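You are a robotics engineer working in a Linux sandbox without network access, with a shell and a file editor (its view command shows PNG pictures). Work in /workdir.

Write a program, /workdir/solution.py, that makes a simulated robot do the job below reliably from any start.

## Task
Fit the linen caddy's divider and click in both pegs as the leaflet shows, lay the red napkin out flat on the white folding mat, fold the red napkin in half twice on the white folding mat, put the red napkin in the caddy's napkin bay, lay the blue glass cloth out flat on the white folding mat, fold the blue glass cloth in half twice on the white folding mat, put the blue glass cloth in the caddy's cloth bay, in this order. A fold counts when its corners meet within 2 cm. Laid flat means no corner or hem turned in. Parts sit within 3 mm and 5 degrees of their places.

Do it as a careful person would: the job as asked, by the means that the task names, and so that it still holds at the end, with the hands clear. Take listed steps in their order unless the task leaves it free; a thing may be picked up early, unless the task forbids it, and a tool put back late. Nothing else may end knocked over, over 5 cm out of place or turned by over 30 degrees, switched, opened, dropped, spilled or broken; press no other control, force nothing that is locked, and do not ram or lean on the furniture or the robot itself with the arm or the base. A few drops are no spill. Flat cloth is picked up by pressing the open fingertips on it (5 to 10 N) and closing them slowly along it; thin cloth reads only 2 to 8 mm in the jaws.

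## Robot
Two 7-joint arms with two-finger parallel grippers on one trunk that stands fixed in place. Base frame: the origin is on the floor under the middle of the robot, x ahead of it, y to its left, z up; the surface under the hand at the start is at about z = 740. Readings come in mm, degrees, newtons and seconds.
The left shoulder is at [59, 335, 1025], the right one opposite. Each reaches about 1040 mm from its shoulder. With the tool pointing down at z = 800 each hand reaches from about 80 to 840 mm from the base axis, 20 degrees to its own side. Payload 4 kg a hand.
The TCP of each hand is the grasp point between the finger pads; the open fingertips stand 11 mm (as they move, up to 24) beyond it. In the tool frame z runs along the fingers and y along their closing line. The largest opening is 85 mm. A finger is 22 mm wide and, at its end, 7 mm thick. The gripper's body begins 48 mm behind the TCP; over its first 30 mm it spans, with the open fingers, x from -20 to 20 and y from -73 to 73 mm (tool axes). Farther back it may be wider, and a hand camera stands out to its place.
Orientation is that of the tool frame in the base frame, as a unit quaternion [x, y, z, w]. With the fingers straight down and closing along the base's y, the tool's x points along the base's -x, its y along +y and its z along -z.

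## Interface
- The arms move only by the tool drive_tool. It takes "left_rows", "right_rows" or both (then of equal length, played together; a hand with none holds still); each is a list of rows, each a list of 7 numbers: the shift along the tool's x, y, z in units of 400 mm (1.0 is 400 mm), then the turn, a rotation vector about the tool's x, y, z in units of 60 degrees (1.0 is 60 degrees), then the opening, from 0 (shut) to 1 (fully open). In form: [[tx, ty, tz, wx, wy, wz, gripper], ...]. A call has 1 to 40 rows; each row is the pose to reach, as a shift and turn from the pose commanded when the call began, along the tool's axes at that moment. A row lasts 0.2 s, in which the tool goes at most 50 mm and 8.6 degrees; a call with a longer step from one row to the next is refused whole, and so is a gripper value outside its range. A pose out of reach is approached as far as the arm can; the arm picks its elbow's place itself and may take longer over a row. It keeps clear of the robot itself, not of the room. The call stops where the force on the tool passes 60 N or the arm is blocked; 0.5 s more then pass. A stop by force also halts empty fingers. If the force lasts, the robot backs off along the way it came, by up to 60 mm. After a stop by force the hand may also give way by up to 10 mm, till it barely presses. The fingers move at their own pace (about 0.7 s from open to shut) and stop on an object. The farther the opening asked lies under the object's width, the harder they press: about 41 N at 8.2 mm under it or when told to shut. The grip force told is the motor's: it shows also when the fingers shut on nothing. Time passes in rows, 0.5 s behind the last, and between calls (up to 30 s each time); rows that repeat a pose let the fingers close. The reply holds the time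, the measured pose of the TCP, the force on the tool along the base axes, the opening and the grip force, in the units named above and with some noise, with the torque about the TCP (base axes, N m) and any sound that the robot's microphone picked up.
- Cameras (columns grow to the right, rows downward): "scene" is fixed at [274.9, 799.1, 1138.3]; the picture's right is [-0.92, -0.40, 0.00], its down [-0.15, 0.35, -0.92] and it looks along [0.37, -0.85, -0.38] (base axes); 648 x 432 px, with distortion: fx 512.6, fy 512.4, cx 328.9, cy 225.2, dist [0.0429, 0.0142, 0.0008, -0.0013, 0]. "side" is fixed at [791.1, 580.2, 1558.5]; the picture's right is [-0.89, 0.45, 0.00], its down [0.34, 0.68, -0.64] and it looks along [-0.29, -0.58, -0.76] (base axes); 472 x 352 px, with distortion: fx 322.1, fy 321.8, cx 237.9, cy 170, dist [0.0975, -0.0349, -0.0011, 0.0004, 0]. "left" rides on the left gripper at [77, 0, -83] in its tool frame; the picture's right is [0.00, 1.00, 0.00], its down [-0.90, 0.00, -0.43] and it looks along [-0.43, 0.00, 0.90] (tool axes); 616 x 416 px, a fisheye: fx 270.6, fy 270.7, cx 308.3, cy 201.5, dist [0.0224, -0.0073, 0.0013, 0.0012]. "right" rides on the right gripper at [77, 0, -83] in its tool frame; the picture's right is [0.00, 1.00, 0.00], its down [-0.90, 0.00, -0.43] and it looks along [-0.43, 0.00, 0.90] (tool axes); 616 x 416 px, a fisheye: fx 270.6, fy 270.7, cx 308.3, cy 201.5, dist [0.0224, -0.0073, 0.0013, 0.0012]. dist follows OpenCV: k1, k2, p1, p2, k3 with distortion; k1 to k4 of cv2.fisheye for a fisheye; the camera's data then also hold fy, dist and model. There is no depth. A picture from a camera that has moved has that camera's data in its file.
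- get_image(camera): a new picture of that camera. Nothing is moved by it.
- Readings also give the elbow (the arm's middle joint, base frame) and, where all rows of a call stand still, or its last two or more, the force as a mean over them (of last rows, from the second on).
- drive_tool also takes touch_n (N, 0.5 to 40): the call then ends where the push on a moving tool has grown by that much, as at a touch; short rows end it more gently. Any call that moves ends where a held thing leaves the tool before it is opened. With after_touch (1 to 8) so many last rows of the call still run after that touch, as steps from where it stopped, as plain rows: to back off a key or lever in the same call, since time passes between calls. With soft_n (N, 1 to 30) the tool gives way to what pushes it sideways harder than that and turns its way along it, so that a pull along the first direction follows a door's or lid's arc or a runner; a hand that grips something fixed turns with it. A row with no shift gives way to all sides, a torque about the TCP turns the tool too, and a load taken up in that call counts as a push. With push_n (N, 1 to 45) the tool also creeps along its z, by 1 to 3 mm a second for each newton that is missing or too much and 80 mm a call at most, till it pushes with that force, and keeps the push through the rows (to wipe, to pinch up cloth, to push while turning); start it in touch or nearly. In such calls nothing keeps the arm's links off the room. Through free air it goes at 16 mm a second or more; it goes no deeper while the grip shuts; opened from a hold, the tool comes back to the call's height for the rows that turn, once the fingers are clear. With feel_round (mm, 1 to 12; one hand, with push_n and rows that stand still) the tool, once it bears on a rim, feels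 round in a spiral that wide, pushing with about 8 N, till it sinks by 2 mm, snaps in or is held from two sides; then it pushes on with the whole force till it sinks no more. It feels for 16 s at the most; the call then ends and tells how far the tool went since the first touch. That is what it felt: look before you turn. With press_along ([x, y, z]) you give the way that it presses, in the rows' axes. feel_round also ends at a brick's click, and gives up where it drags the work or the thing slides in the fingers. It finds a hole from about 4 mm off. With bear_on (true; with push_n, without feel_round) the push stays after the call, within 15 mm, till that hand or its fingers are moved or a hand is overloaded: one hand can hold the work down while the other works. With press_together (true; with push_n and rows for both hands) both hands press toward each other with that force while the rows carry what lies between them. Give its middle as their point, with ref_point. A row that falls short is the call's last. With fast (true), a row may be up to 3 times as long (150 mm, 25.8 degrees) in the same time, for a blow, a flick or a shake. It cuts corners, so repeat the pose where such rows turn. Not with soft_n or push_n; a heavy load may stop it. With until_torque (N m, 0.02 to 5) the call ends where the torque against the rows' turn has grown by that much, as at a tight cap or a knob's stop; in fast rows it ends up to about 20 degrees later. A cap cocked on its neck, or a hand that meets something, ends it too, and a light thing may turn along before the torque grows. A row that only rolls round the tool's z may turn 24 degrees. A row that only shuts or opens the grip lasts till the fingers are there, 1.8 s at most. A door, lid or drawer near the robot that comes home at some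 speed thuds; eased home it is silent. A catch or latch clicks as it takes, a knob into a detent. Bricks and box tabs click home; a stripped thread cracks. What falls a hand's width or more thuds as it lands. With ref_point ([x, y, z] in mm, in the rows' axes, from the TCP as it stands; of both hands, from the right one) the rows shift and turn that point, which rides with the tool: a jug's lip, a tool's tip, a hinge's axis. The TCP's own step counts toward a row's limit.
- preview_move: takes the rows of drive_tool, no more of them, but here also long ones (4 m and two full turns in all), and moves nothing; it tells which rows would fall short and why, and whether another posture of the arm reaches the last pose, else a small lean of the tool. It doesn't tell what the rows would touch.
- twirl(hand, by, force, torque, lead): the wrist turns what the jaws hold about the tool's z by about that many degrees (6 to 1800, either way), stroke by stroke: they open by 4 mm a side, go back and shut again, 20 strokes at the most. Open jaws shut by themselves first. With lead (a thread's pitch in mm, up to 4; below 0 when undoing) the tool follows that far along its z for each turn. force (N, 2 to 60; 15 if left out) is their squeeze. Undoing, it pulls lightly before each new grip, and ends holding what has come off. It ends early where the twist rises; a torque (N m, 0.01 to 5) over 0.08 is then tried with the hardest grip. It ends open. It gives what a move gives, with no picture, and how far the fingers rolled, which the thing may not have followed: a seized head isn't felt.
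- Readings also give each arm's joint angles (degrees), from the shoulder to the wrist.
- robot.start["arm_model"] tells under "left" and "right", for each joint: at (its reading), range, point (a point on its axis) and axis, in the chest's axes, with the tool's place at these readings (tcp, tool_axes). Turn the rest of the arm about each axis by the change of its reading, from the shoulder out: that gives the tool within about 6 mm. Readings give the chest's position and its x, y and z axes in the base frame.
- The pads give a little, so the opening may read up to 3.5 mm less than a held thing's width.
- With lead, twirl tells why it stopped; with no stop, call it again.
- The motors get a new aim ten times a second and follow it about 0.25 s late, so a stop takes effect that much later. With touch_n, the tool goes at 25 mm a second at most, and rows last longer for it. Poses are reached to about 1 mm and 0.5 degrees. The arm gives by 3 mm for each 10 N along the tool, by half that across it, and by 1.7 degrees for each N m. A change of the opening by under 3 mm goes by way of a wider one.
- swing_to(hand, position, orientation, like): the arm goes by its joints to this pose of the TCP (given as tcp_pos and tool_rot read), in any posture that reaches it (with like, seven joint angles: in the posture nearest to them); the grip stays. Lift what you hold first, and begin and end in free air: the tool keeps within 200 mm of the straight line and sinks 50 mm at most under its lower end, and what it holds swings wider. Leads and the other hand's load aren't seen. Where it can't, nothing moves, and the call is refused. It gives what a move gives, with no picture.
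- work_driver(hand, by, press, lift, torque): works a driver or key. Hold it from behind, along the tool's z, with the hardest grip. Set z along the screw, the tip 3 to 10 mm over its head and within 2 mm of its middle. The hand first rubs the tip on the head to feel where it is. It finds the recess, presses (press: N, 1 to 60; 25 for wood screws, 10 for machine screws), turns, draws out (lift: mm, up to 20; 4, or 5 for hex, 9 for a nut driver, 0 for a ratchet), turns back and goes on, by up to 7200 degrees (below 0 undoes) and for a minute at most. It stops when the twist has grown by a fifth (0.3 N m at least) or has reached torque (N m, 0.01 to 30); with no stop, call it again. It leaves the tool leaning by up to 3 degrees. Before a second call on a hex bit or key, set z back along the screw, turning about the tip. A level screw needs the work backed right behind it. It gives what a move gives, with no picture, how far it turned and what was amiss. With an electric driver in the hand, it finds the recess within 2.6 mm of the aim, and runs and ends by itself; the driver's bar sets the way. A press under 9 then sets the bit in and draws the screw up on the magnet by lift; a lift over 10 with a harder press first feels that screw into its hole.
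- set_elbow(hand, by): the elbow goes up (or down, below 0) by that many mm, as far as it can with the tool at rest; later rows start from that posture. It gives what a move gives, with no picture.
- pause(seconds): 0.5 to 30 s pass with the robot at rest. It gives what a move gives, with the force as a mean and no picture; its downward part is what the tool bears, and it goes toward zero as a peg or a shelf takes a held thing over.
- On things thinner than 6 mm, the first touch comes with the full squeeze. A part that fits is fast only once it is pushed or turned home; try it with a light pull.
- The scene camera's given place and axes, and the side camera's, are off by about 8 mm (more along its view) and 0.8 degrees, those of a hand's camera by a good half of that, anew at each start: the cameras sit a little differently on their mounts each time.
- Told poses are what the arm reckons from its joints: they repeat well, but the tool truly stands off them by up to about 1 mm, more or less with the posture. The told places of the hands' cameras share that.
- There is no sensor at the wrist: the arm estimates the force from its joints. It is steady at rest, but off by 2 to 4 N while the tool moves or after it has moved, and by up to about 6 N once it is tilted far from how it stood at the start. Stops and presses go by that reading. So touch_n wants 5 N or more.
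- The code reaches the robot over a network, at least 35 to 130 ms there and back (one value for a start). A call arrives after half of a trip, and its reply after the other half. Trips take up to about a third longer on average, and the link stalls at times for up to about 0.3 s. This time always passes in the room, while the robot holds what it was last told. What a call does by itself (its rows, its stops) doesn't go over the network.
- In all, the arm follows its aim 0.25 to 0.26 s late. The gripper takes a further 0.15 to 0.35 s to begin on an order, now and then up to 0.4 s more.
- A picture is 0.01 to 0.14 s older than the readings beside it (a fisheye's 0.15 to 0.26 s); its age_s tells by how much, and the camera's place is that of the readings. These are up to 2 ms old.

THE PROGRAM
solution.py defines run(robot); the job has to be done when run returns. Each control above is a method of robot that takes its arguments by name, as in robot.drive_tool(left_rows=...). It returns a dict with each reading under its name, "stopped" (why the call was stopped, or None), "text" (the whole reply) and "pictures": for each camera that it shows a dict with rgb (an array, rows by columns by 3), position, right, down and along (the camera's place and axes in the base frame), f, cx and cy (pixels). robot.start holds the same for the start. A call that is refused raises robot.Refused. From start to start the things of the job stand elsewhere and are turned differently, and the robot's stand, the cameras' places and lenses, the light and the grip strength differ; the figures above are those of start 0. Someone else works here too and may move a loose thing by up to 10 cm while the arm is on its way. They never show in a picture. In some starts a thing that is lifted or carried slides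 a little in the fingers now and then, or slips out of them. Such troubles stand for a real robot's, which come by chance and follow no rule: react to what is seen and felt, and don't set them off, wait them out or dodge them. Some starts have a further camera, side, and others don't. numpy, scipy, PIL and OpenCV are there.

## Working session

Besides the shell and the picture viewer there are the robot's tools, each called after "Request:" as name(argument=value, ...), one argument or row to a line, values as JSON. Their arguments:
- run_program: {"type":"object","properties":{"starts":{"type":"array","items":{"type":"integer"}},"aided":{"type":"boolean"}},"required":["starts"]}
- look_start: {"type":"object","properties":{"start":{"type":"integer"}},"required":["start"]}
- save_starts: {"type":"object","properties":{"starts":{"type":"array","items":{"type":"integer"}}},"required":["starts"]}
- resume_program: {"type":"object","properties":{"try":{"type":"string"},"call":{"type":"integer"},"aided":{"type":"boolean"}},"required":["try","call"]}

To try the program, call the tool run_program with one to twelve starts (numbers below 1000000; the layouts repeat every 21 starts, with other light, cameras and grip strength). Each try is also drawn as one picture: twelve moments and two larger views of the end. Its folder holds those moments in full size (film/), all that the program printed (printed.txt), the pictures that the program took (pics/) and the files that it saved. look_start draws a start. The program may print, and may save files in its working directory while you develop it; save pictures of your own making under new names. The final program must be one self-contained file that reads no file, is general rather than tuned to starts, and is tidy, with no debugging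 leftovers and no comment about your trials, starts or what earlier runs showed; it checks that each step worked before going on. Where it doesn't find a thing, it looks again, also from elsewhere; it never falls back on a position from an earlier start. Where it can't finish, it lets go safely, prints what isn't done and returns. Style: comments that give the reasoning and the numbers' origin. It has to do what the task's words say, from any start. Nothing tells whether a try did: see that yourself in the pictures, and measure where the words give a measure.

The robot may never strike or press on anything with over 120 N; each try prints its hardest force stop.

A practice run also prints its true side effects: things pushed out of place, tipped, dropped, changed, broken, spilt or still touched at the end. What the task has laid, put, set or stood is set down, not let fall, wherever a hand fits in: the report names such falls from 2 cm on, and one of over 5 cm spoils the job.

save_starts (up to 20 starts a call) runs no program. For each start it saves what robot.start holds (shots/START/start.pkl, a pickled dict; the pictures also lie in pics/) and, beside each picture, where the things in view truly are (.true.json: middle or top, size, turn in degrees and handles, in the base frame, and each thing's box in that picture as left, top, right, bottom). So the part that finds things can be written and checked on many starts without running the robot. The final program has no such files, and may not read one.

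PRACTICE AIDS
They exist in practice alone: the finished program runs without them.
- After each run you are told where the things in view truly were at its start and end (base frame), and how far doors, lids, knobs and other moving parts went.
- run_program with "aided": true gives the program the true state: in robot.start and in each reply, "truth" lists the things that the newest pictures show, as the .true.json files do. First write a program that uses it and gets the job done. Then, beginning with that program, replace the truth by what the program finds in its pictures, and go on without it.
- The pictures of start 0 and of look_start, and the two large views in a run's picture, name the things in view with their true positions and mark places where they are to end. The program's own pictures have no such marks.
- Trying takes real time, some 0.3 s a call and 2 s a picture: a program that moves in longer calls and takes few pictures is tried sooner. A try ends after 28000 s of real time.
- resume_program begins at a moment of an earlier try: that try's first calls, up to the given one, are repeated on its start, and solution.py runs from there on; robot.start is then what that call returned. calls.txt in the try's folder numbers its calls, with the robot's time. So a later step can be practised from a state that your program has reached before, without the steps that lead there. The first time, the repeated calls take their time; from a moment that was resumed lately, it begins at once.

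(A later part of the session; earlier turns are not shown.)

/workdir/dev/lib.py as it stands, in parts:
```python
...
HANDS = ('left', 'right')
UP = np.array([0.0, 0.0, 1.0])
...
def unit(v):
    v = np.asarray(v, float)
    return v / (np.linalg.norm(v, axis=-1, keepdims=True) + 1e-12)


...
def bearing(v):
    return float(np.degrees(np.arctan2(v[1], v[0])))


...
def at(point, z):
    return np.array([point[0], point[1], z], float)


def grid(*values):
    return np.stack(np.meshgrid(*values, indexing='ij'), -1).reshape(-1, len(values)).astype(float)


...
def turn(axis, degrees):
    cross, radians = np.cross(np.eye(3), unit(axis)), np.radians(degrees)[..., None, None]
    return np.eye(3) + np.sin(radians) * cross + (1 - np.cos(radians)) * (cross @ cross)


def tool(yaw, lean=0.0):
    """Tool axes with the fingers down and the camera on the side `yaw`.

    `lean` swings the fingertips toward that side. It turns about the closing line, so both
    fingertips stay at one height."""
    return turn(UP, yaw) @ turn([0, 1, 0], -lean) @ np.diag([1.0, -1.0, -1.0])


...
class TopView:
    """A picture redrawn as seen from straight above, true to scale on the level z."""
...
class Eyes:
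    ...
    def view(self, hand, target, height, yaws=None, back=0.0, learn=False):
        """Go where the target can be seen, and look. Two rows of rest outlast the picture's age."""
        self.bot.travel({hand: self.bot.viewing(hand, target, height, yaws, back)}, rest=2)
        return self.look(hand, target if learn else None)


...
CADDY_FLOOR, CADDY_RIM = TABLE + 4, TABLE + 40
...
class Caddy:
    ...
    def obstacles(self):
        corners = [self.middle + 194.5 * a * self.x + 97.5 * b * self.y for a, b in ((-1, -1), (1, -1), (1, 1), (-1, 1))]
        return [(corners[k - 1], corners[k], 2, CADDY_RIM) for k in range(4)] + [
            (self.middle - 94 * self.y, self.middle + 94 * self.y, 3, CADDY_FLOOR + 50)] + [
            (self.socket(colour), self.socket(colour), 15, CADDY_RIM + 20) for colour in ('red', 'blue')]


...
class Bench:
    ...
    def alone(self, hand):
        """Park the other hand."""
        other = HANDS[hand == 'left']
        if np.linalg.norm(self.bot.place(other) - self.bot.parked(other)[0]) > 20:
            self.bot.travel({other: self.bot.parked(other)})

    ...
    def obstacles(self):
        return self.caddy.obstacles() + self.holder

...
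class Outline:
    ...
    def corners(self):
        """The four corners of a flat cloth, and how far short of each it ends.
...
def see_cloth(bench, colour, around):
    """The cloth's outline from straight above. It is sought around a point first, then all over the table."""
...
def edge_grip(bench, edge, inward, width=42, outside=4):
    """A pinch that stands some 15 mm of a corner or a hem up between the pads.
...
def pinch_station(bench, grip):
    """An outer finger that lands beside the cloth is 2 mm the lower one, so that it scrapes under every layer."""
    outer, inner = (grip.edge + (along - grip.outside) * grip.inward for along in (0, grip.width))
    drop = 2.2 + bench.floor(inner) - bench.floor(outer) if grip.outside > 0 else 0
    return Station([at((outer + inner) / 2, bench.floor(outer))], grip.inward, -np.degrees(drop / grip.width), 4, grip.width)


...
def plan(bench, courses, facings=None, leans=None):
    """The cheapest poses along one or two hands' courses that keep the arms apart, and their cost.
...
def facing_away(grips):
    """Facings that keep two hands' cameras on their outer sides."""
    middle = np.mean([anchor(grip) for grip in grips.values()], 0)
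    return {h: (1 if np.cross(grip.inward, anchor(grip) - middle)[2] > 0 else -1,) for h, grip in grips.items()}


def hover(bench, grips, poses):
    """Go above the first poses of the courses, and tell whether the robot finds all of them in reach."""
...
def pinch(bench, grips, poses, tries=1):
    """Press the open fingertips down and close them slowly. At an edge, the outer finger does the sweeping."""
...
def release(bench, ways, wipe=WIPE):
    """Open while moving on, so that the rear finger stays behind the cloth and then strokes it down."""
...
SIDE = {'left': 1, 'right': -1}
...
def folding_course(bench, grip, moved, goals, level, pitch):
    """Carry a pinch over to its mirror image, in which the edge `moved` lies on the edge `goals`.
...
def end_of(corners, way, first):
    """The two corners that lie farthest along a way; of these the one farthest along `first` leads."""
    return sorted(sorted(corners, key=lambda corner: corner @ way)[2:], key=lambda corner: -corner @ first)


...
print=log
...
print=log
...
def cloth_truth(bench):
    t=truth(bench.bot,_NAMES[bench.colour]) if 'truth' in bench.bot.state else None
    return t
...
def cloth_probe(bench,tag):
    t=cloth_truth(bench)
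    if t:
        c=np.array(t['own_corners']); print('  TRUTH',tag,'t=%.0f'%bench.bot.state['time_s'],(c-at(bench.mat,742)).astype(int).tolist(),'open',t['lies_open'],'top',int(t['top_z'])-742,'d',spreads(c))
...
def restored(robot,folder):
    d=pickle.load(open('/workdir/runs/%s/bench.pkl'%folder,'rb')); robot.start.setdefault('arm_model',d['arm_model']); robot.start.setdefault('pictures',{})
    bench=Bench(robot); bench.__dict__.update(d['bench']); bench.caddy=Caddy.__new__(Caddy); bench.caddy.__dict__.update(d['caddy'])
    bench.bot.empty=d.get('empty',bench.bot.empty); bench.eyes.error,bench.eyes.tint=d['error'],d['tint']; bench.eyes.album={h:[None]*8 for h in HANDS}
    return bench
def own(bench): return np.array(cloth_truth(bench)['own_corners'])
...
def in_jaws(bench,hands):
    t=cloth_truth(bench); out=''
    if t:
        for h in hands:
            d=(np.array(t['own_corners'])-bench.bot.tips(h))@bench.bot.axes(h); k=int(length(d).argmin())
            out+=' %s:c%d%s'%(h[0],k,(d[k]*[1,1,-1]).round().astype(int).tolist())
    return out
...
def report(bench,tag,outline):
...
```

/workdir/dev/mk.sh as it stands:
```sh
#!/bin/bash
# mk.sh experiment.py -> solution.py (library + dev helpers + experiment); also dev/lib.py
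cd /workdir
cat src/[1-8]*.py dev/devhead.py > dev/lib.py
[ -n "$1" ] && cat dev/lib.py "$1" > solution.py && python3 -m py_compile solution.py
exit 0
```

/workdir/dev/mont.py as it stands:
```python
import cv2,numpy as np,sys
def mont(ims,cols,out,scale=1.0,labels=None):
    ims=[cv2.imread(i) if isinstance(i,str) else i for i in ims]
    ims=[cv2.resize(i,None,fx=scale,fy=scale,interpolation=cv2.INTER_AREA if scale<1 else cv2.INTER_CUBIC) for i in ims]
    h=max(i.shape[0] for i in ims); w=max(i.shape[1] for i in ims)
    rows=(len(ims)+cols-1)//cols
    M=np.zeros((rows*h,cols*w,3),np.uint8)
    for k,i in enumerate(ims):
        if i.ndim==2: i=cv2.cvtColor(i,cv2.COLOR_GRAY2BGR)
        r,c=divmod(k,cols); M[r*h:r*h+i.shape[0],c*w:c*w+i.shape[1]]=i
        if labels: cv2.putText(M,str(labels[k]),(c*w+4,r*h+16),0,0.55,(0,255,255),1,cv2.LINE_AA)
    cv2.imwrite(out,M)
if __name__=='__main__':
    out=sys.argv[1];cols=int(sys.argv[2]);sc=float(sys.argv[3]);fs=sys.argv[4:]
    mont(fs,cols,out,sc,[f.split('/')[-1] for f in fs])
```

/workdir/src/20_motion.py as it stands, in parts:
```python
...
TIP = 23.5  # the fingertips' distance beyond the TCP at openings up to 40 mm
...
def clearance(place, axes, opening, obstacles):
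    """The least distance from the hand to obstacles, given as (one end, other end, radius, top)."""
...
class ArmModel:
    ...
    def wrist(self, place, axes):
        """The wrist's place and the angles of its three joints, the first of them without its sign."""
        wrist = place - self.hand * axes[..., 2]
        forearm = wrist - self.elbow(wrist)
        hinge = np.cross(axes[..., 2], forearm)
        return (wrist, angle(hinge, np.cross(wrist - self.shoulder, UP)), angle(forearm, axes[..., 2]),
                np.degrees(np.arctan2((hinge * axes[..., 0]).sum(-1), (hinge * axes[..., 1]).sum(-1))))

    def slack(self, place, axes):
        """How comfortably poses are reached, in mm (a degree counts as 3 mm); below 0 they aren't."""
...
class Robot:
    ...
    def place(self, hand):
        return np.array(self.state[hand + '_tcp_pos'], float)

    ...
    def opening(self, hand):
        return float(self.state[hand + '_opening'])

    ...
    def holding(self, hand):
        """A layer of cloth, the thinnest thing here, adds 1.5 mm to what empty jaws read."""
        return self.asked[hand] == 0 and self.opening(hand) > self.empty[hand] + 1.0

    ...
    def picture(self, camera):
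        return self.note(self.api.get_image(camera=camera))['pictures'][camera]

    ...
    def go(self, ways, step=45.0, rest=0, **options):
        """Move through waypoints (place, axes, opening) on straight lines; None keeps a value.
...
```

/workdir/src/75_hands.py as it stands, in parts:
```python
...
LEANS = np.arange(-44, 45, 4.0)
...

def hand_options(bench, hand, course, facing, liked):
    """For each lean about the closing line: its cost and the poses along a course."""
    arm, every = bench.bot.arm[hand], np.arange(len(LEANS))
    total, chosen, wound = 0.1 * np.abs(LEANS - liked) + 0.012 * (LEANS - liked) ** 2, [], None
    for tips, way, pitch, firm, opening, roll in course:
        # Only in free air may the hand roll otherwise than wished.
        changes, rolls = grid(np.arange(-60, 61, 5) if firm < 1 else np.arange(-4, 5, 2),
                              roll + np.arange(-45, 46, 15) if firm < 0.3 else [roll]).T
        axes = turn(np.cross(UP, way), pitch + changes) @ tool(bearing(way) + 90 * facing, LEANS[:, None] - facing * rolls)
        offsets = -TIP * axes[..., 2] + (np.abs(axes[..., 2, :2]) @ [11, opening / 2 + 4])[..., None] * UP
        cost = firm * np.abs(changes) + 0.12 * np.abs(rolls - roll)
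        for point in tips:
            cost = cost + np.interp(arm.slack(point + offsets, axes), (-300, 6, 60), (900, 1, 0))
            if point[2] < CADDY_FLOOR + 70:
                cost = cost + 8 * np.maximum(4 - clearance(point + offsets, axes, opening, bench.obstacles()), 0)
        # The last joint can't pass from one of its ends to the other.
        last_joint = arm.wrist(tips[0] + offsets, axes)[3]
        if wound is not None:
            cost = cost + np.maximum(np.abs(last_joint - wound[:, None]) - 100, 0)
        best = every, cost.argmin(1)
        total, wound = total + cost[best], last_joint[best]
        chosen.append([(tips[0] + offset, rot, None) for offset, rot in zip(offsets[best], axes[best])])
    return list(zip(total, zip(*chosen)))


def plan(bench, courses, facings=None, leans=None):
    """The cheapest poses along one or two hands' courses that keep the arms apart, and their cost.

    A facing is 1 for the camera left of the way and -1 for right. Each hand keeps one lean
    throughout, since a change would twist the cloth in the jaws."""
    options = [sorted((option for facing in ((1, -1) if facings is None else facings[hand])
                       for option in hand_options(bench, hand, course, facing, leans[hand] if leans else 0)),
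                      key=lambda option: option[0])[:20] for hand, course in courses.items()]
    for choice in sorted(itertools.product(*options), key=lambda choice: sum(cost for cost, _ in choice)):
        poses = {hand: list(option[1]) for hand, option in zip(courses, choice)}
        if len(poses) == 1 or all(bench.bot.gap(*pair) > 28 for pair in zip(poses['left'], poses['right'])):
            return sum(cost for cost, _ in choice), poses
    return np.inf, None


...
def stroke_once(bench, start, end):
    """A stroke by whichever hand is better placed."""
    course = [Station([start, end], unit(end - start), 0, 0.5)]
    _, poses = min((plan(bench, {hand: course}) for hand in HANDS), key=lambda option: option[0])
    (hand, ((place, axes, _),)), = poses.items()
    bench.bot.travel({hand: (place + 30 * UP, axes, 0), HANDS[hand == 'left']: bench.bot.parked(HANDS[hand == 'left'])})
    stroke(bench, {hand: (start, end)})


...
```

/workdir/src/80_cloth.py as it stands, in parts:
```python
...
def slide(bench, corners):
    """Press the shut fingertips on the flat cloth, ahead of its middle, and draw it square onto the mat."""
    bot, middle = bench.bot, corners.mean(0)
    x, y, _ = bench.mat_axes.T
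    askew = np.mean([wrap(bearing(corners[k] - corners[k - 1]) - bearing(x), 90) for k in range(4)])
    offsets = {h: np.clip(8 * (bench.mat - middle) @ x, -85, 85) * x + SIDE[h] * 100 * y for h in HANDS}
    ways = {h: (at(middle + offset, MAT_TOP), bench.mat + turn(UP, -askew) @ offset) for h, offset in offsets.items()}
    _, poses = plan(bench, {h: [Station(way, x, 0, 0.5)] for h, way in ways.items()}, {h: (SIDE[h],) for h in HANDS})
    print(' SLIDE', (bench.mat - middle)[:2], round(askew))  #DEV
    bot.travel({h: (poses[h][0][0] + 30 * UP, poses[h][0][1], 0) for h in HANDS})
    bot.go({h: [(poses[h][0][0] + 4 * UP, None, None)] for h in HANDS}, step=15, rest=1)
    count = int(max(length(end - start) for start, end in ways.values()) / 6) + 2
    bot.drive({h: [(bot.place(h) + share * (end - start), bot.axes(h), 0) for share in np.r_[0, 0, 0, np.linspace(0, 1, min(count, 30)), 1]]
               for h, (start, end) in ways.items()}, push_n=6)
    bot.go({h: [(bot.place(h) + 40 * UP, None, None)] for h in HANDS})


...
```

View /workdir/view/a.png

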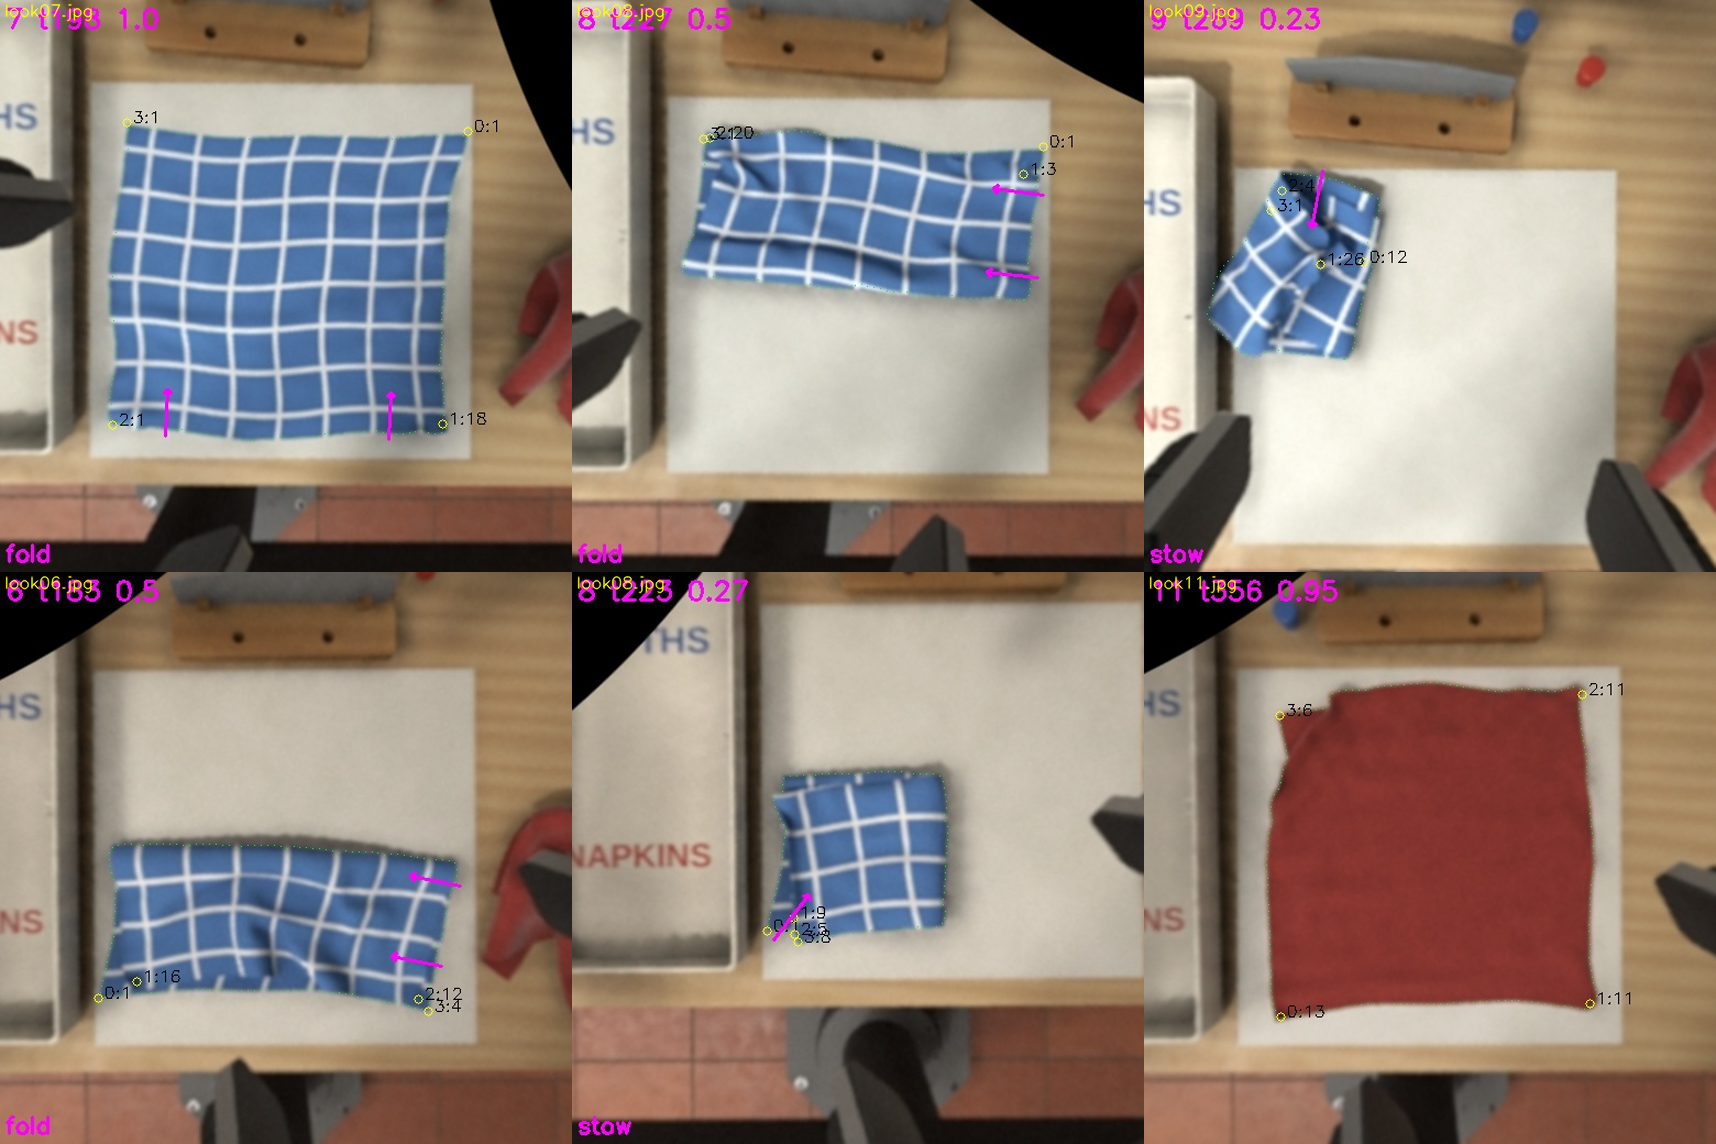

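```bash
cd /workdir; cat > dev/e34.py <<'E'
def closeup(bench,p,tag):
    h='right' if p[1]<bench.mat[1] else 'left'; bench.alone(h); cam=bench.eyes.view(h,p,150)
    v=TopView(cam,p,60,745,0.3); im=np.ascontiguousarray(v.rgb[::-1,::-1,::-1]); cv2.imwrite('close_%s.png'%tag,im)
def run(robot):
    bench=restored(robot,'035_start496'); bench.colour='blue'; bot=bench.bot; bot.picture('scene'); print(bot.empty)
    x,y,_=bench.mat_axes.T
    def tipgrips(ks,W):
        C=own(bench); g={}
        for h,k in ks.items():
            inward=unit(unit(at(C[k-1]-C[k],0))+unit(at(C[(k+1)%4]-C[k],0)))
            g[h]=edge_grip(bench,at(C[k],742),inward,W[h],4)
        return g
    outline=see_cloth(bench,'blue',bench.mat); corners=outline.corners()[0]
    grips=tipgrips({'left':3,'right':0},{'left':25,'right':31}); courses={}
    for h in HANDS:
        moved,goals=(end_of(corners,-sign*x,SIDE[h]*y) for sign in (-1,1))
        courses[h]=folding_course(bench,grips[h],moved,goals,8,32)
    cost,poses=plan(bench,courses); hover(bench,grips,poses)
    bot.holding=lambda h: bot.asked[h]==0
    pinch(bench,grips,poses)
    for k in range(1,9):
        bot.go({h:poses[h][k:k+1] for h in HANDS},step=22); print(k,[bot.opening(h) for h in HANDS],in_jaws(bench,HANDS))
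        if k==1:
            for h in HANDS: cv2.imwrite('close_j%s.png'%h,bot.picture(h)['rgb'][150:,150:470,::-1])
    cloth_probe(bench,'over')
    ends={h:c[-1] for h,c in courses.items()}
    release(bench,{h:e.way for h,e in ends.items()},wipe=15); cloth_probe(bench,'released')
    outline=see_cloth(bench,'blue',bench.mat); report(bench,'ONCE',outline)
    C=own(bench)
    for k in (0,3): closeup(bench,at(C[k],742),'c%d'%k)
E
dev/mk.sh dev/e34.py
```

```text
(no output)
```

Request:
resume_program(
  try="035_start496",
  call=85,
  aided=true,
)

```text
start 496: the program ran to its end; ended at 243 s after 28 calls; force stops 0; side effects: none; picture: runs/041_start496/film.png
truly, at the start (base frame, mm): caddy divider middle [687.0, -114.0, 779.0], turned -94.0 degrees; red marker peg middle [701.0, -278.0, 754.0], turned -161.0 degrees; blue marker peg middle [740.0, -220.0, 754.0], turned 172.0 degrees; red napkin middle [398.0, -428.0, 759.0], its own corners [[420.0, -440.0, 741.0], [322.0, -348.0, 741.0], [317.0, -392.0, 741.0], [392.0, -477.0, 741.0]], 25% lying open; white folding mat top [447.0, -135.0, 742.0], turned 90.0 degrees; caddy's napkin bay top [389.0, 153.0, 744.0], turned 90.0 degrees; blue glass cloth middle [541.0, -562.0, 762.0], its own corners [[471.0, -561.0, 743.0], [510.0, -624.0, 741.0], [592.0, -614.0, 741.0], [527.0, -540.0, 741.0]], 23% lying open; caddy's cloth bay top [585.0, 153.0, 744.0], turned 90.0 degrees; linen caddy middle [487.0, 165.0, 760.0], turned 0.0 degrees; parts holder middle [670.0, -113.0, 754.0], turned -94.0 degrees
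truly, at the end (base frame, mm): caddy divider middle [687.0, -114.0, 779.0], turned -94.0 degrees; red marker peg middle [701.0, -278.0, 754.0], turned -161.0 degrees; blue marker peg middle [740.0, -220.0, 754.0], turned 172.0 degrees; red napkin middle [398.0, -428.0, 759.0], its own corners [[420.0, -440.0, 741.0], [322.0, -349.0, 741.0], [317.0, -392.0, 741.0], [392.0, -477.0, 741.0]], 26% lying open; white folding mat top [447.0, -135.0, 742.0], turned 90.0 degrees; caddy's napkin bay top [390.0, 154.0, 744.0], turned 90.0 degrees; blue glass cloth middle [439.0, -140.0, 744.0], its own corners [[572.0, -303.0, 743.0], [312.0, -286.0, 760.0], [308.0, 15.0, 743.0], [578.0, 1.0, 743.0]], 98% lying open; caddy's cloth bay top [586.0, 155.0, 744.0], turned 90.0 degrees; linen caddy middle [488.0, 167.0, 760.0], turned 0.0 degrees; parts holder middle [670.0, -113.0, 754.0], turned -94.0 degrees; leaflet middle [885.0, -145.0, 873.0], turned -89.0 degrees; test strip case middle [514.0, 445.0, 748.0], turned 5.0 degrees; descaler carton middle [389.0, 440.0, 749.0], turned -4.0 degrees
truly, parts that move: brown mailer right inner wall turns from 90 (shut) to 0 (open) degrees: 0 at the start, 0 to 0 on the way, 0 at the end; brown mailer right wall top turns from 90 (shut) to 0 (open) degrees: 0 at the start, 0 to 0 on the way, 0 at the end; brown mailer right outer wall turns from 90 (shut) to 0 (open) degrees: -0 at the start, -0 to -0 on the way, -0 at the end; brown mailer right back ear turns from 90 (shut) to 0 (open) degrees: 0 at the start, 0 to 0 on the way, 0 at the end; brown mailer right lid wing turns from 90 (shut) to 0 (open) degrees: 0 at the start, 0 to 0 on the way, 0 at the end; brown mailer right front ear turns from 90 (shut) to 0 (open) degrees: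 -0 at the start, -0 to -0 on the way, -0 at the end
```

```bash
cd /workdir; d=$(ls -d runs/* | tail -1); cat $d/log.txt | cut -c1-230; python3 dev/mont.py view/a.png 3 0.9 $d/look*.jpg $d/close*.png
```

```text
{'left': 0.0, 'right': 0.0}
LOOK 1 blue area 1.02 box [320.5 282.9] whole True
  TRUTH  t=200 [[126, -170, 1], [-139, -147, 18], [-140, 152, 1], [134, 139, 1]] open 1.0 top 18 d [267, 300, 275, 310, 419, 397]
   q hover {'l': [37, 72, 21, 29, -20, 97, 21], 'r': [4, 40, 20, 111, -65, 38, -73]}
  pinched {'l': (0.0, -16, 8), 'r': (0.0, -24, 8)} None  l:c3[3, -8, -2] r:c0[4, -9, -3]
  (left the tool, going on)
1 [0.0, 0.0]  l:c3[22, -41, -51] r:c0[22, -49, -54]
2 [0.0, 0.0]  l:c3[20, -63, -92] r:c0[54, -71, -82]
3 [0.0, 0.0]  l:c3[4, -83, -123] r:c0[89, -89, -93]
4 [0.0, 0.0]  l:c3[-18, -101, -144] r:c1[59, 145, -37]
5 [0.0, 0.0]  l:c2[2, 136, -69] r:c1[40, 121, -46]
6 [0.0, 0.0]  l:c2[18, 99, -61] r:c1[22, 90, -40]
7 [0.0, 0.0]  l:c2[23, 61, -41] r:c1[9, 55, -23]
8 [0.0, 0.0]  l:c2[6, 17, -8] r:c1[4, 13, 11]
  TRUTH over t=222 [[125, -168, 1], [-135, -152, 17], [-138, 149, 1], [131, 135, 1]] open 0.98 top 17 d [261, 302, 270, 304, 413, 393]
  TRUTH released t=226 [[125, -168, 1], [-134, -151, 18], [-138, 149, 1], [131, 135, 1]] open 0.98 top 18 d [261, 301, 270, 304, 413, 391]
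LOOK 2 blue area 1.02 box [317.8 276.9] whole True
  TRUTH  t=232 [[125, -168, 1], [-134, -151, 18], [-138, 149, 1], [131, 135, 1]] open 0.98 top 18 d [261, 301, 270, 304, 413, 391]
ONCE t=232 sides [305, 269, 302, 266] ERR [((0, 1), [-260, 17, 17]), ((3, 2), [-270, 14, 0])] z [1, 18, 1, 1] top 18
CHECKPOINT ONCE t 231.5 real 47 cpu 1
```

View /workdir/view/a.png

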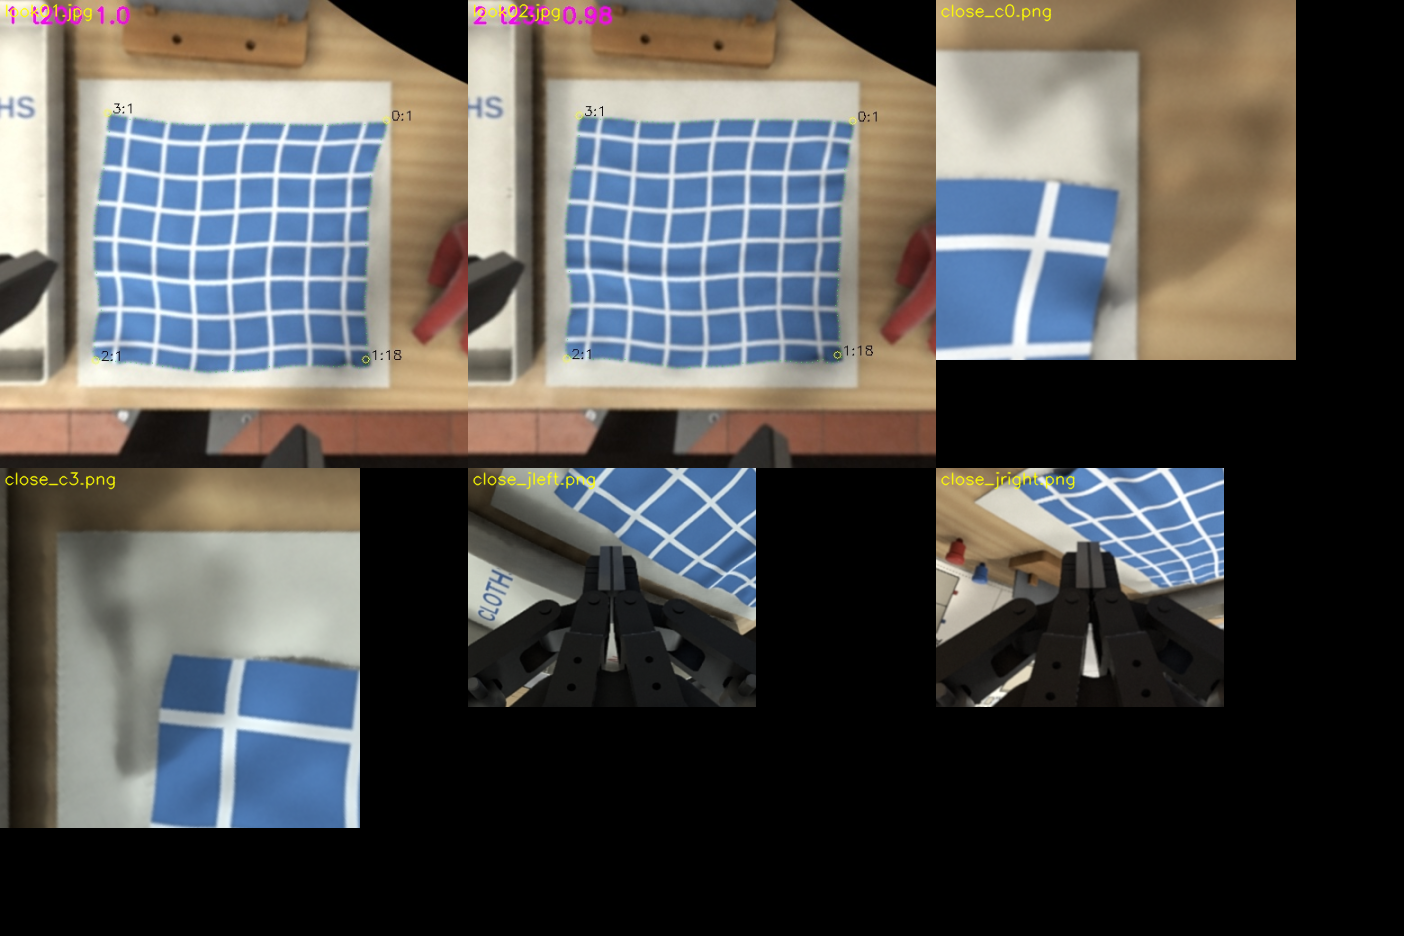

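```bash
cd /workdir; python3 - <<'E'
p='src/75_hands.py'; s=open(p).read()
a=s.index('def hand_options('); b=s.index('def plan(')
s=s[:a]+'''def hand_options(bench, hand, course, facing, liked):
    """For each lean about the closing line that the hand may grip with: its cost and the poses along a course.

    `liked` is the lean of a grip that is already made. A pinch that is still to make has to be about
    upright, since a leaning fingertip scrapes the mat with one corner only."""
    arm, every = bench.bot.arm[hand], np.arange(len(LEANS))
    gripping = LEANS if liked is None else np.full(len(LEANS), liked)
    total, chosen, wound = 0.3 * np.abs(gripping) + 0.08 * gripping ** 2 if liked is None else 0 * LEANS, [], None
    for tips, way, pitch, firm, opening, roll in course:
        # Only in free air may the hand roll otherwise than wished.
        changes, rolls = grid(np.arange(-60, 61, 5) if firm < 1 else np.arange(-4, 5, 2),
                              roll + np.arange(-45, 46, 15) if firm < 0.3 else [roll]).T
        axes = turn(np.cross(UP, way), pitch + changes) @ tool(bearing(way) + 90 * facing, LEANS[:, None] - facing * rolls)
        offsets = -TIP * axes[..., 2] + (np.abs(axes[..., 2, :2]) @ [11, opening / 2 + 4])[..., None] * UP
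        cost = firm * np.abs(changes) + 0.12 * np.abs(rolls - roll)
        for point in tips:
            cost = cost + np.interp(arm.slack(point + offsets, axes), (-300, 6, 60), (900, 1, 0))
            if point[2] < CADDY_FLOOR + 70:
                cost = cost + 8 * np.maximum(4 - clearance(point + offsets, axes, opening, bench.obstacles()), 0)
        # A change of lean twists the cloth in the jaws, and the last joint can't pass from one of its ends to the other.
        twist = np.abs(LEANS - gripping[:, None])[..., None]
        cost = cost + (1e3 * twist if firm >= 1 else firm * (0.2 * twist + 0.012 * twist ** 2))
        last_joint = arm.wrist(tips[0] + offsets, axes)[3]
        if wound is not None:
            cost = cost + np.maximum(np.abs(last_joint - wound[:, None, None]) - 100, 0)
        if not chosen and liked is not None:
            cost = cost + 1e3 * (every[:, None] != every)[..., None]
        best = np.unravel_index(cost.reshape(len(LEANS), -1).argmin(1), last_joint.shape)
        total, wound = total + cost[(every, *best)], last_joint[best]
        chosen.append([(tips[0] + offset, rot, None) for offset, rot in zip(offsets[best], axes[best])])
    return list(zip(total, zip(*chosen)))


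'''+s[b:]
s=s.replace('''    A facing is 1 for the camera left of the way and -1 for right. Each hand keeps one lean
    throughout, since a change would twist the cloth in the jaws."""''','''    A facing is 1 for the camera left of the way and -1 for right."""''')
s=s.replace("leans[hand] if leans else 0))","leans[hand] if leans else None))")
s=s.replace("_, poses = min((plan(bench, {hand: course}) for hand in HANDS)","_, poses = min((plan(bench, {hand: course}, leans={hand: 0}) for hand in HANDS)")
open(p,'w').write(s)
p='src/80_cloth.py'; s=open(p).read()
s=s.replace("{h: (SIDE[h],) for h in HANDS})\n    print(' SLIDE'","{h: (SIDE[h],) for h in HANDS},\n                    dict.fromkeys(HANDS, 0))\n    print(' SLIDE'")
open(p,'w').write(s)
p='src/20_motion.py'; s=open(p).read()
s=s.replace('''"""A layer of cloth, the thinnest thing here, adds 1.5 mm to what empty jaws read."""''','''"""The very tip of a cloth, the least that is ever held, adds 0.7 mm to what empty jaws read."""''').replace("self.empty[hand] + 1.0","self.empty[hand] + 0.45")
open(p,'w').write(s)
E
grep -h "^empty" runs/035_*/log.txt | sort | uniq -c; sed -i 's/cost,poses=plan(bench,courses); hover/cost,poses=plan(bench,courses); print(cost,{h:[round(lean_of(p[1])) for p in poses[h]] for h in HANDS}); hover/' dev/e34.py; dev/mk.sh dev/e34.py
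```

```text
     12 empty {'left': 0.0, 'right': 0.0}
```

Request:
resume_program(
  try="035_start496",
  call=85,
  aided=true,
)

```text
start 496: the program ran to its end; ended at 244 s after 28 calls; force stops 0; side effects: none; picture: runs/042_start496/film.png
truly, at the start (base frame, mm): caddy divider middle [687.0, -114.0, 779.0], turned -94.0 degrees; red marker peg middle [701.0, -278.0, 754.0], turned -161.0 degrees; blue marker peg middle [740.0, -220.0, 754.0], turned 172.0 degrees; red napkin middle [398.0, -428.0, 759.0], its own corners [[420.0, -440.0, 741.0], [322.0, -348.0, 741.0], [317.0, -392.0, 741.0], [392.0, -477.0, 741.0]], 25% lying open; white folding mat top [447.0, -135.0, 742.0], turned 90.0 degrees; caddy's napkin bay top [389.0, 153.0, 744.0], turned 90.0 degrees; blue glass cloth middle [541.0, -562.0, 762.0], its own corners [[471.0, -561.0, 743.0], [510.0, -624.0, 741.0], [592.0, -614.0, 741.0], [527.0, -540.0, 741.0]], 23% lying open; caddy's cloth bay top [585.0, 153.0, 744.0], turned 90.0 degrees; linen caddy middle [487.0, 165.0, 760.0], turned 0.0 degrees; parts holder middle [670.0, -113.0, 754.0], turned -94.0 degrees
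truly, at the end (base frame, mm): caddy divider middle [687.0, -114.0, 779.0], turned -94.0 degrees; red marker peg middle [701.0, -278.0, 754.0], turned -161.0 degrees; blue marker peg middle [740.0, -220.0, 754.0], turned 172.0 degrees; red napkin middle [398.0, -428.0, 759.0], its own corners [[420.0, -440.0, 741.0], [322.0, -349.0, 741.0], [317.0, -392.0, 741.0], [392.0, -477.0, 741.0]], 26% lying open; white folding mat top [447.0, -135.0, 742.0], turned 90.0 degrees; caddy's napkin bay top [390.0, 154.0, 744.0], turned 90.0 degrees; blue glass cloth middle [390.0, -124.0, 748.0], its own corners [[531.0, -192.0, 744.0], [308.0, -282.0, 761.0], [305.0, 20.0, 743.0], [328.0, 5.0, 755.0]], 61% lying open; caddy's cloth bay top [586.0, 155.0, 744.0], turned 90.0 degrees; linen caddy middle [488.0, 167.0, 760.0], turned 0.0 degrees; parts holder middle [670.0, -113.0, 754.0], turned -94.0 degrees; descaler carton middle [389.0, 440.0, 749.0], turned -4.0 degrees; test strip case middle [514.0, 445.0, 748.0], turned 5.0 degrees
truly, parts that move: brown mailer right inner wall turns from 90 (shut) to 0 (open) degrees: 0 at the start, 0 to 0 on the way, 0 at the end; brown mailer right wall top turns from 90 (shut) to 0 (open) degrees: 0 at the start, 0 to 0 on the way, 0 at the end; brown mailer right outer wall turns from 90 (shut) to 0 (open) degrees: -0 at the start, -0 to -0 on the way, -0 at the end; brown mailer right back ear turns from 90 (shut) to 0 (open) degrees: 0 at the start, 0 to 0 on the way, 0 at the end; brown mailer right lid wing turns from 90 (shut) to 0 (open) degrees: 0 at the start, 0 to 0 on the way, 0 at the end; brown mailer right front ear turns from 90 (shut) to 0 (open) degrees: -0 at the start, -0 to -0 on the way, -0 at the end
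```

```bash
cd /workdir; d=$(ls -d runs/* | tail -1); cat $d/log.txt | cut -c1-230; python3 dev/mont.py view/a.png 3 0.9 $d/look*.jpg $d/close*.png
```

```text
{'left': 0.0, 'right': 0.0}
LOOK 1 blue area 1.02 box [320.5 282.9] whole True
  TRUTH  t=200 [[126, -170, 1], [-139, -147, 18], [-140, 152, 1], [134, 139, 1]] open 1.0 top 18 d [267, 300, 275, 310, 419, 397]
46.35003106525794 {'left': [-4, 4, 10, 14, 11, 2, -6, -12, -12], 'right': [-4, -12, -18, -23, -24, -22, -17, -21, -20]}
   q hover {'l': [39, 59, 20, 57, -22, 72, 28], 'r': [20, 46, 33, 94, -37, 52, -109]}
  pinched {'l': (1.6, -4, 8), 'r': (1.2, -4, 6)} None  l:c3[0, 0, -1] r:c0[-2, -3, -1]
  (left the tool, going on)
1 [1.6, 0.0]  l:c3[0, -1, -2] r:c0[-3, -45, -55]
2 [1.6, 0.0]  l:c3[0, 0, -1] r:c0[-1, -63, -99]
3 [1.6, 0.0]  l:c3[0, -1, -2] r:c0[7, -76, -130]
4 [1.6, 0.0]  l:c3[0, -1, -1] r:c1[38, 149, -53]
5 [1.6, 0.0]  l:c3[0, -1, -2] r:c1[17, 125, -54]
6 [1.6, 0.0]  l:c3[-1, -1, -2] r:c1[-1, 91, -44]
7 [1.6, 0.0]  l:c3[0, -1, -3] r:c1[-2, 56, -24]
8 [1.6, 0.0]  l:c3[0, 0, -3] r:c1[0, 13, 8]
  TRUTH over t=222 [[84, -57, 1], [-138, -147, 18], [-141, 153, 1], [-123, 139, 9]] open 0.61 top 27 d [241, 301, 24, 286, 309, 287]
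  TRUTH released t=226 [[84, -57, 2], [-138, -147, 19], [-141, 154, 1], [-118, 139, 13]] open 0.61 top 27 d [241, 302, 29, 283, 309, 287]
LOOK 2 blue area 0.63 box [231.  311.6] whole True
  TRUTH  t=232 [[84, -57, 2], [-138, -147, 19], [-141, 154, 1], [-118, 139, 13]] open 0.61 top 27 d [241, 302, 29, 283, 309, 287]
ONCE t=232 sides [211, 301, 230, 312] ERR [((0, 1), [-223, -90, 17]), ((3, 2), [-23, 15, -12])] z [2, 19, 1, 13] top 27
CHECKPOINT ONCE t 231.6 real 68 cpu 1
```

View /workdir/view/a.png

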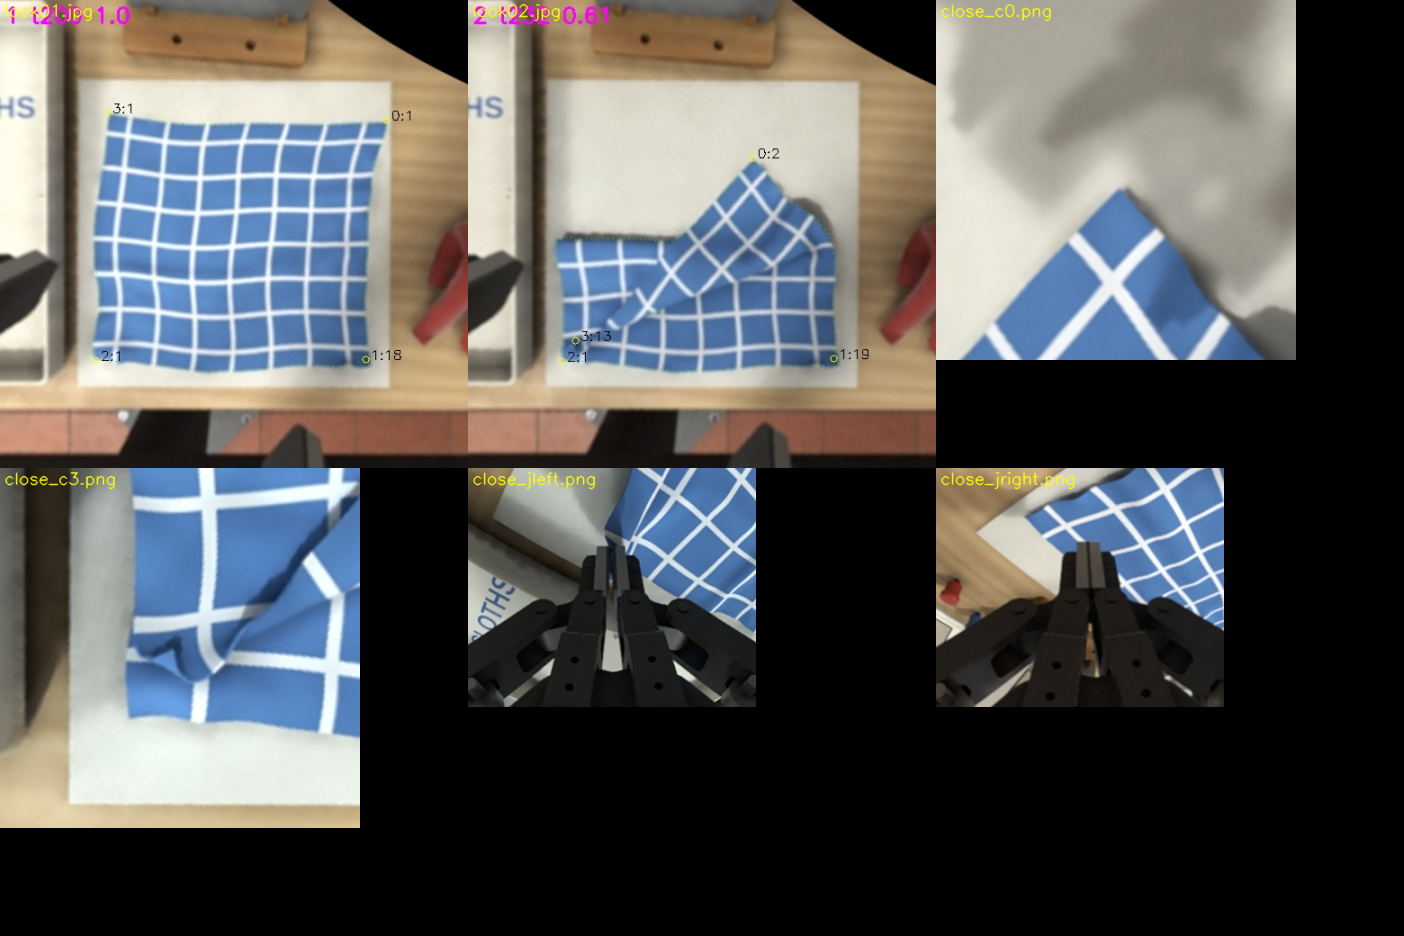

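```bash
cd /workdir; cat > dev/e35.py <<'E'
def run(robot):
    bench=restored(robot,'035_start496'); bench.colour='blue'; bot=bench.bot; bot.picture('scene')
    bot.holding=lambda h: False
    ks={'left':3,'right':0}; ims=[]
    for n,(W,drop) in enumerate([(25,2.2),(16,2.2),(16,1.0),(22,1.0),(22,3.2),(28,2.2),(28,1.0),(33,2.2)]):
        C=own(bench); grips={}
        for h,k in ks.items():
            inward=unit(unit(at(C[k-1]-C[k],0))+unit(at(C[(k+1)%4]-C[k],0)))
            grips[h]=edge_grip(bench,at(C[k],742),inward,W,4)
        poses={}
        for h,g in grips.items():
            st=pinch_station(bench,g); st=st._replace(pitch=st.pitch*drop/2.2)
            poses[h]=list(hand_options(bench,h,[st],facing_away(grips)[h][0],None)[11][1])
        if n==0: hover(bench,grips,poses)
        bot.holding=lambda h: True
        pinch(bench,grips,poses)
        bot.holding=lambda h: False
        p={h:bot.place(h) for h in HANDS}
        bot.go({h:[(p[h]+50*UP+25*grips[h].inward,None,None)] for h in HANDS},step=18,rest=1)
        print(W,drop,[g.sweep for g in grips.values()],'lifted',[bot.opening(h) for h in HANDS],in_jaws(bench,HANDS))
        if n in (0,1,5,7): ims+= [bot.picture(h)['rgb'][150:330,210:410,::-1] for h in HANDS]
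        home={h:p[h]-(W-4)*grips[h].inward+5*UP+(n==0 and h=='right')*np.array([-4,14,0]) for h in HANDS}
        bot.go({h:[(home[h],None,None)] for h in HANDS},step=18)
        bot.go({h:[(None,None,12),(None,None,12),(home[h]+25*UP,None,None)] for h in HANDS},step=12)
        D=own(bench); print('   after',[(np.round((D[k]-C[k])@grips[h].inward).item(),D[k][2]-742) for h,k in ks.items()],'top',cloth_truth(bench)['top_z']-742)
    for k,im in enumerate(ims): cv2.imwrite('close_%d.png'%k,cv2.resize(im,None,fx=2,fy=2,interpolation=cv2.INTER_CUBIC))
    see_cloth(bench,'blue',bench.mat)
E
dev/mk.sh dev/e35.py
```

```text
(no output)
```

Request:
resume_program(
  try="035_start496",
  call=85,
  aided=true,
)

```text
start 496: the program ran to its end; ended at 322 s after 62 calls; force stops 0; side effects: none; picture: runs/043_start496/film.png
truly, at the start (base frame, mm): caddy divider middle [687.0, -114.0, 779.0], turned -94.0 degrees; red marker peg middle [701.0, -278.0, 754.0], turned -161.0 degrees; blue marker peg middle [740.0, -220.0, 754.0], turned 172.0 degrees; red napkin middle [398.0, -428.0, 759.0], its own corners [[420.0, -440.0, 741.0], [322.0, -348.0, 741.0], [317.0, -392.0, 741.0], [392.0, -477.0, 741.0]], 25% lying open; white folding mat top [447.0, -135.0, 742.0], turned 90.0 degrees; caddy's napkin bay top [389.0, 153.0, 744.0], turned 90.0 degrees; blue glass cloth middle [541.0, -562.0, 762.0], its own corners [[471.0, -561.0, 743.0], [510.0, -624.0, 741.0], [592.0, -614.0, 741.0], [527.0, -540.0, 741.0]], 23% lying open; caddy's cloth bay top [585.0, 153.0, 744.0], turned 90.0 degrees; linen caddy middle [487.0, 165.0, 760.0], turned 0.0 degrees; parts holder middle [670.0, -113.0, 754.0], turned -94.0 degrees
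truly, at the end (base frame, mm): caddy divider middle [689.0, -113.0, 779.0], turned -93.0 degrees; red marker peg middle [701.0, -278.0, 754.0], turned -161.0 degrees; blue marker peg middle [740.0, -220.0, 754.0], turned 172.0 degrees; red napkin middle [398.0, -428.0, 759.0], its own corners [[420.0, -440.0, 741.0], [322.0, -349.0, 741.0], [317.0, -392.0, 741.0], [392.0, -477.0, 741.0]], 26% lying open; white folding mat top [447.0, -135.0, 742.0], turned 90.0 degrees; caddy's napkin bay top [392.0, 159.0, 744.0], turned 93.0 degrees; blue glass cloth middle [538.0, -87.0, 745.0], its own corners [[668.0, -252.0, 754.0], [413.0, -238.0, 760.0], [402.0, 59.0, 741.0], [664.0, 43.0, 744.0]], 95% lying open; caddy's cloth bay top [587.0, 171.0, 744.0], turned 93.0 degrees; brown mailer right inner wall middle [412.0, 552.0, 741.0], turned to 0.0 degrees (shut 90.0, open 0.0); test strip case middle [514.0, 445.0, 748.0], turned 5.0 degrees; brown mailer right wall top middle [412.0, 589.0, 741.0], turned to 0.0 degrees (shut 90.0, open 0.0); descaler carton middle [389.0, 440.0, 749.0], turned -4.0 degrees; brown mailer right outer wall middle [412.0, 627.0, 741.0], turned to -0.0 degrees (shut 90.0, open 0.0); brown mailer right back ear middle [499.0, 641.0, 741.0], turned to 0.0 degrees (shut 90.0, open 0.0); brown mailer right lid wing middle [587.0, 647.0, 741.0], turned to 0.0 degrees (shut 90.0, open 0.0); brown mailer right front ear middle [325.0, 641.0, 741.0], turned to -0.0 degrees (shut 90.0, open 0.0)
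truly, parts that move: brown mailer right inner wall turns from 90 (shut) to 0 (open) degrees: 0 at the start, 0 to 0 on the way, 0 at the end; brown mailer right wall top turns from 90 (shut) to 0 (open) degrees: 0 at the start, 0 to 0 on the way, 0 at the end; brown mailer right outer wall turns from 90 (shut) to 0 (open) degrees: -0 at the start, -0 to -0 on the way, -0 at the end; brown mailer right back ear turns from 90 (shut) to 0 (open) degrees: 0 at the start, 0 to 0 on the way, 0 at the end; brown mailer right lid wing turns from 90 (shut) to 0 (open) degrees: 0 at the start, 0 to 0 on the way, 0 at the end; brown mailer right front ear turns from 90 (shut) to 0 (open) degrees: -0 at the start, -0 to -0 on the way, -0 at the end
```

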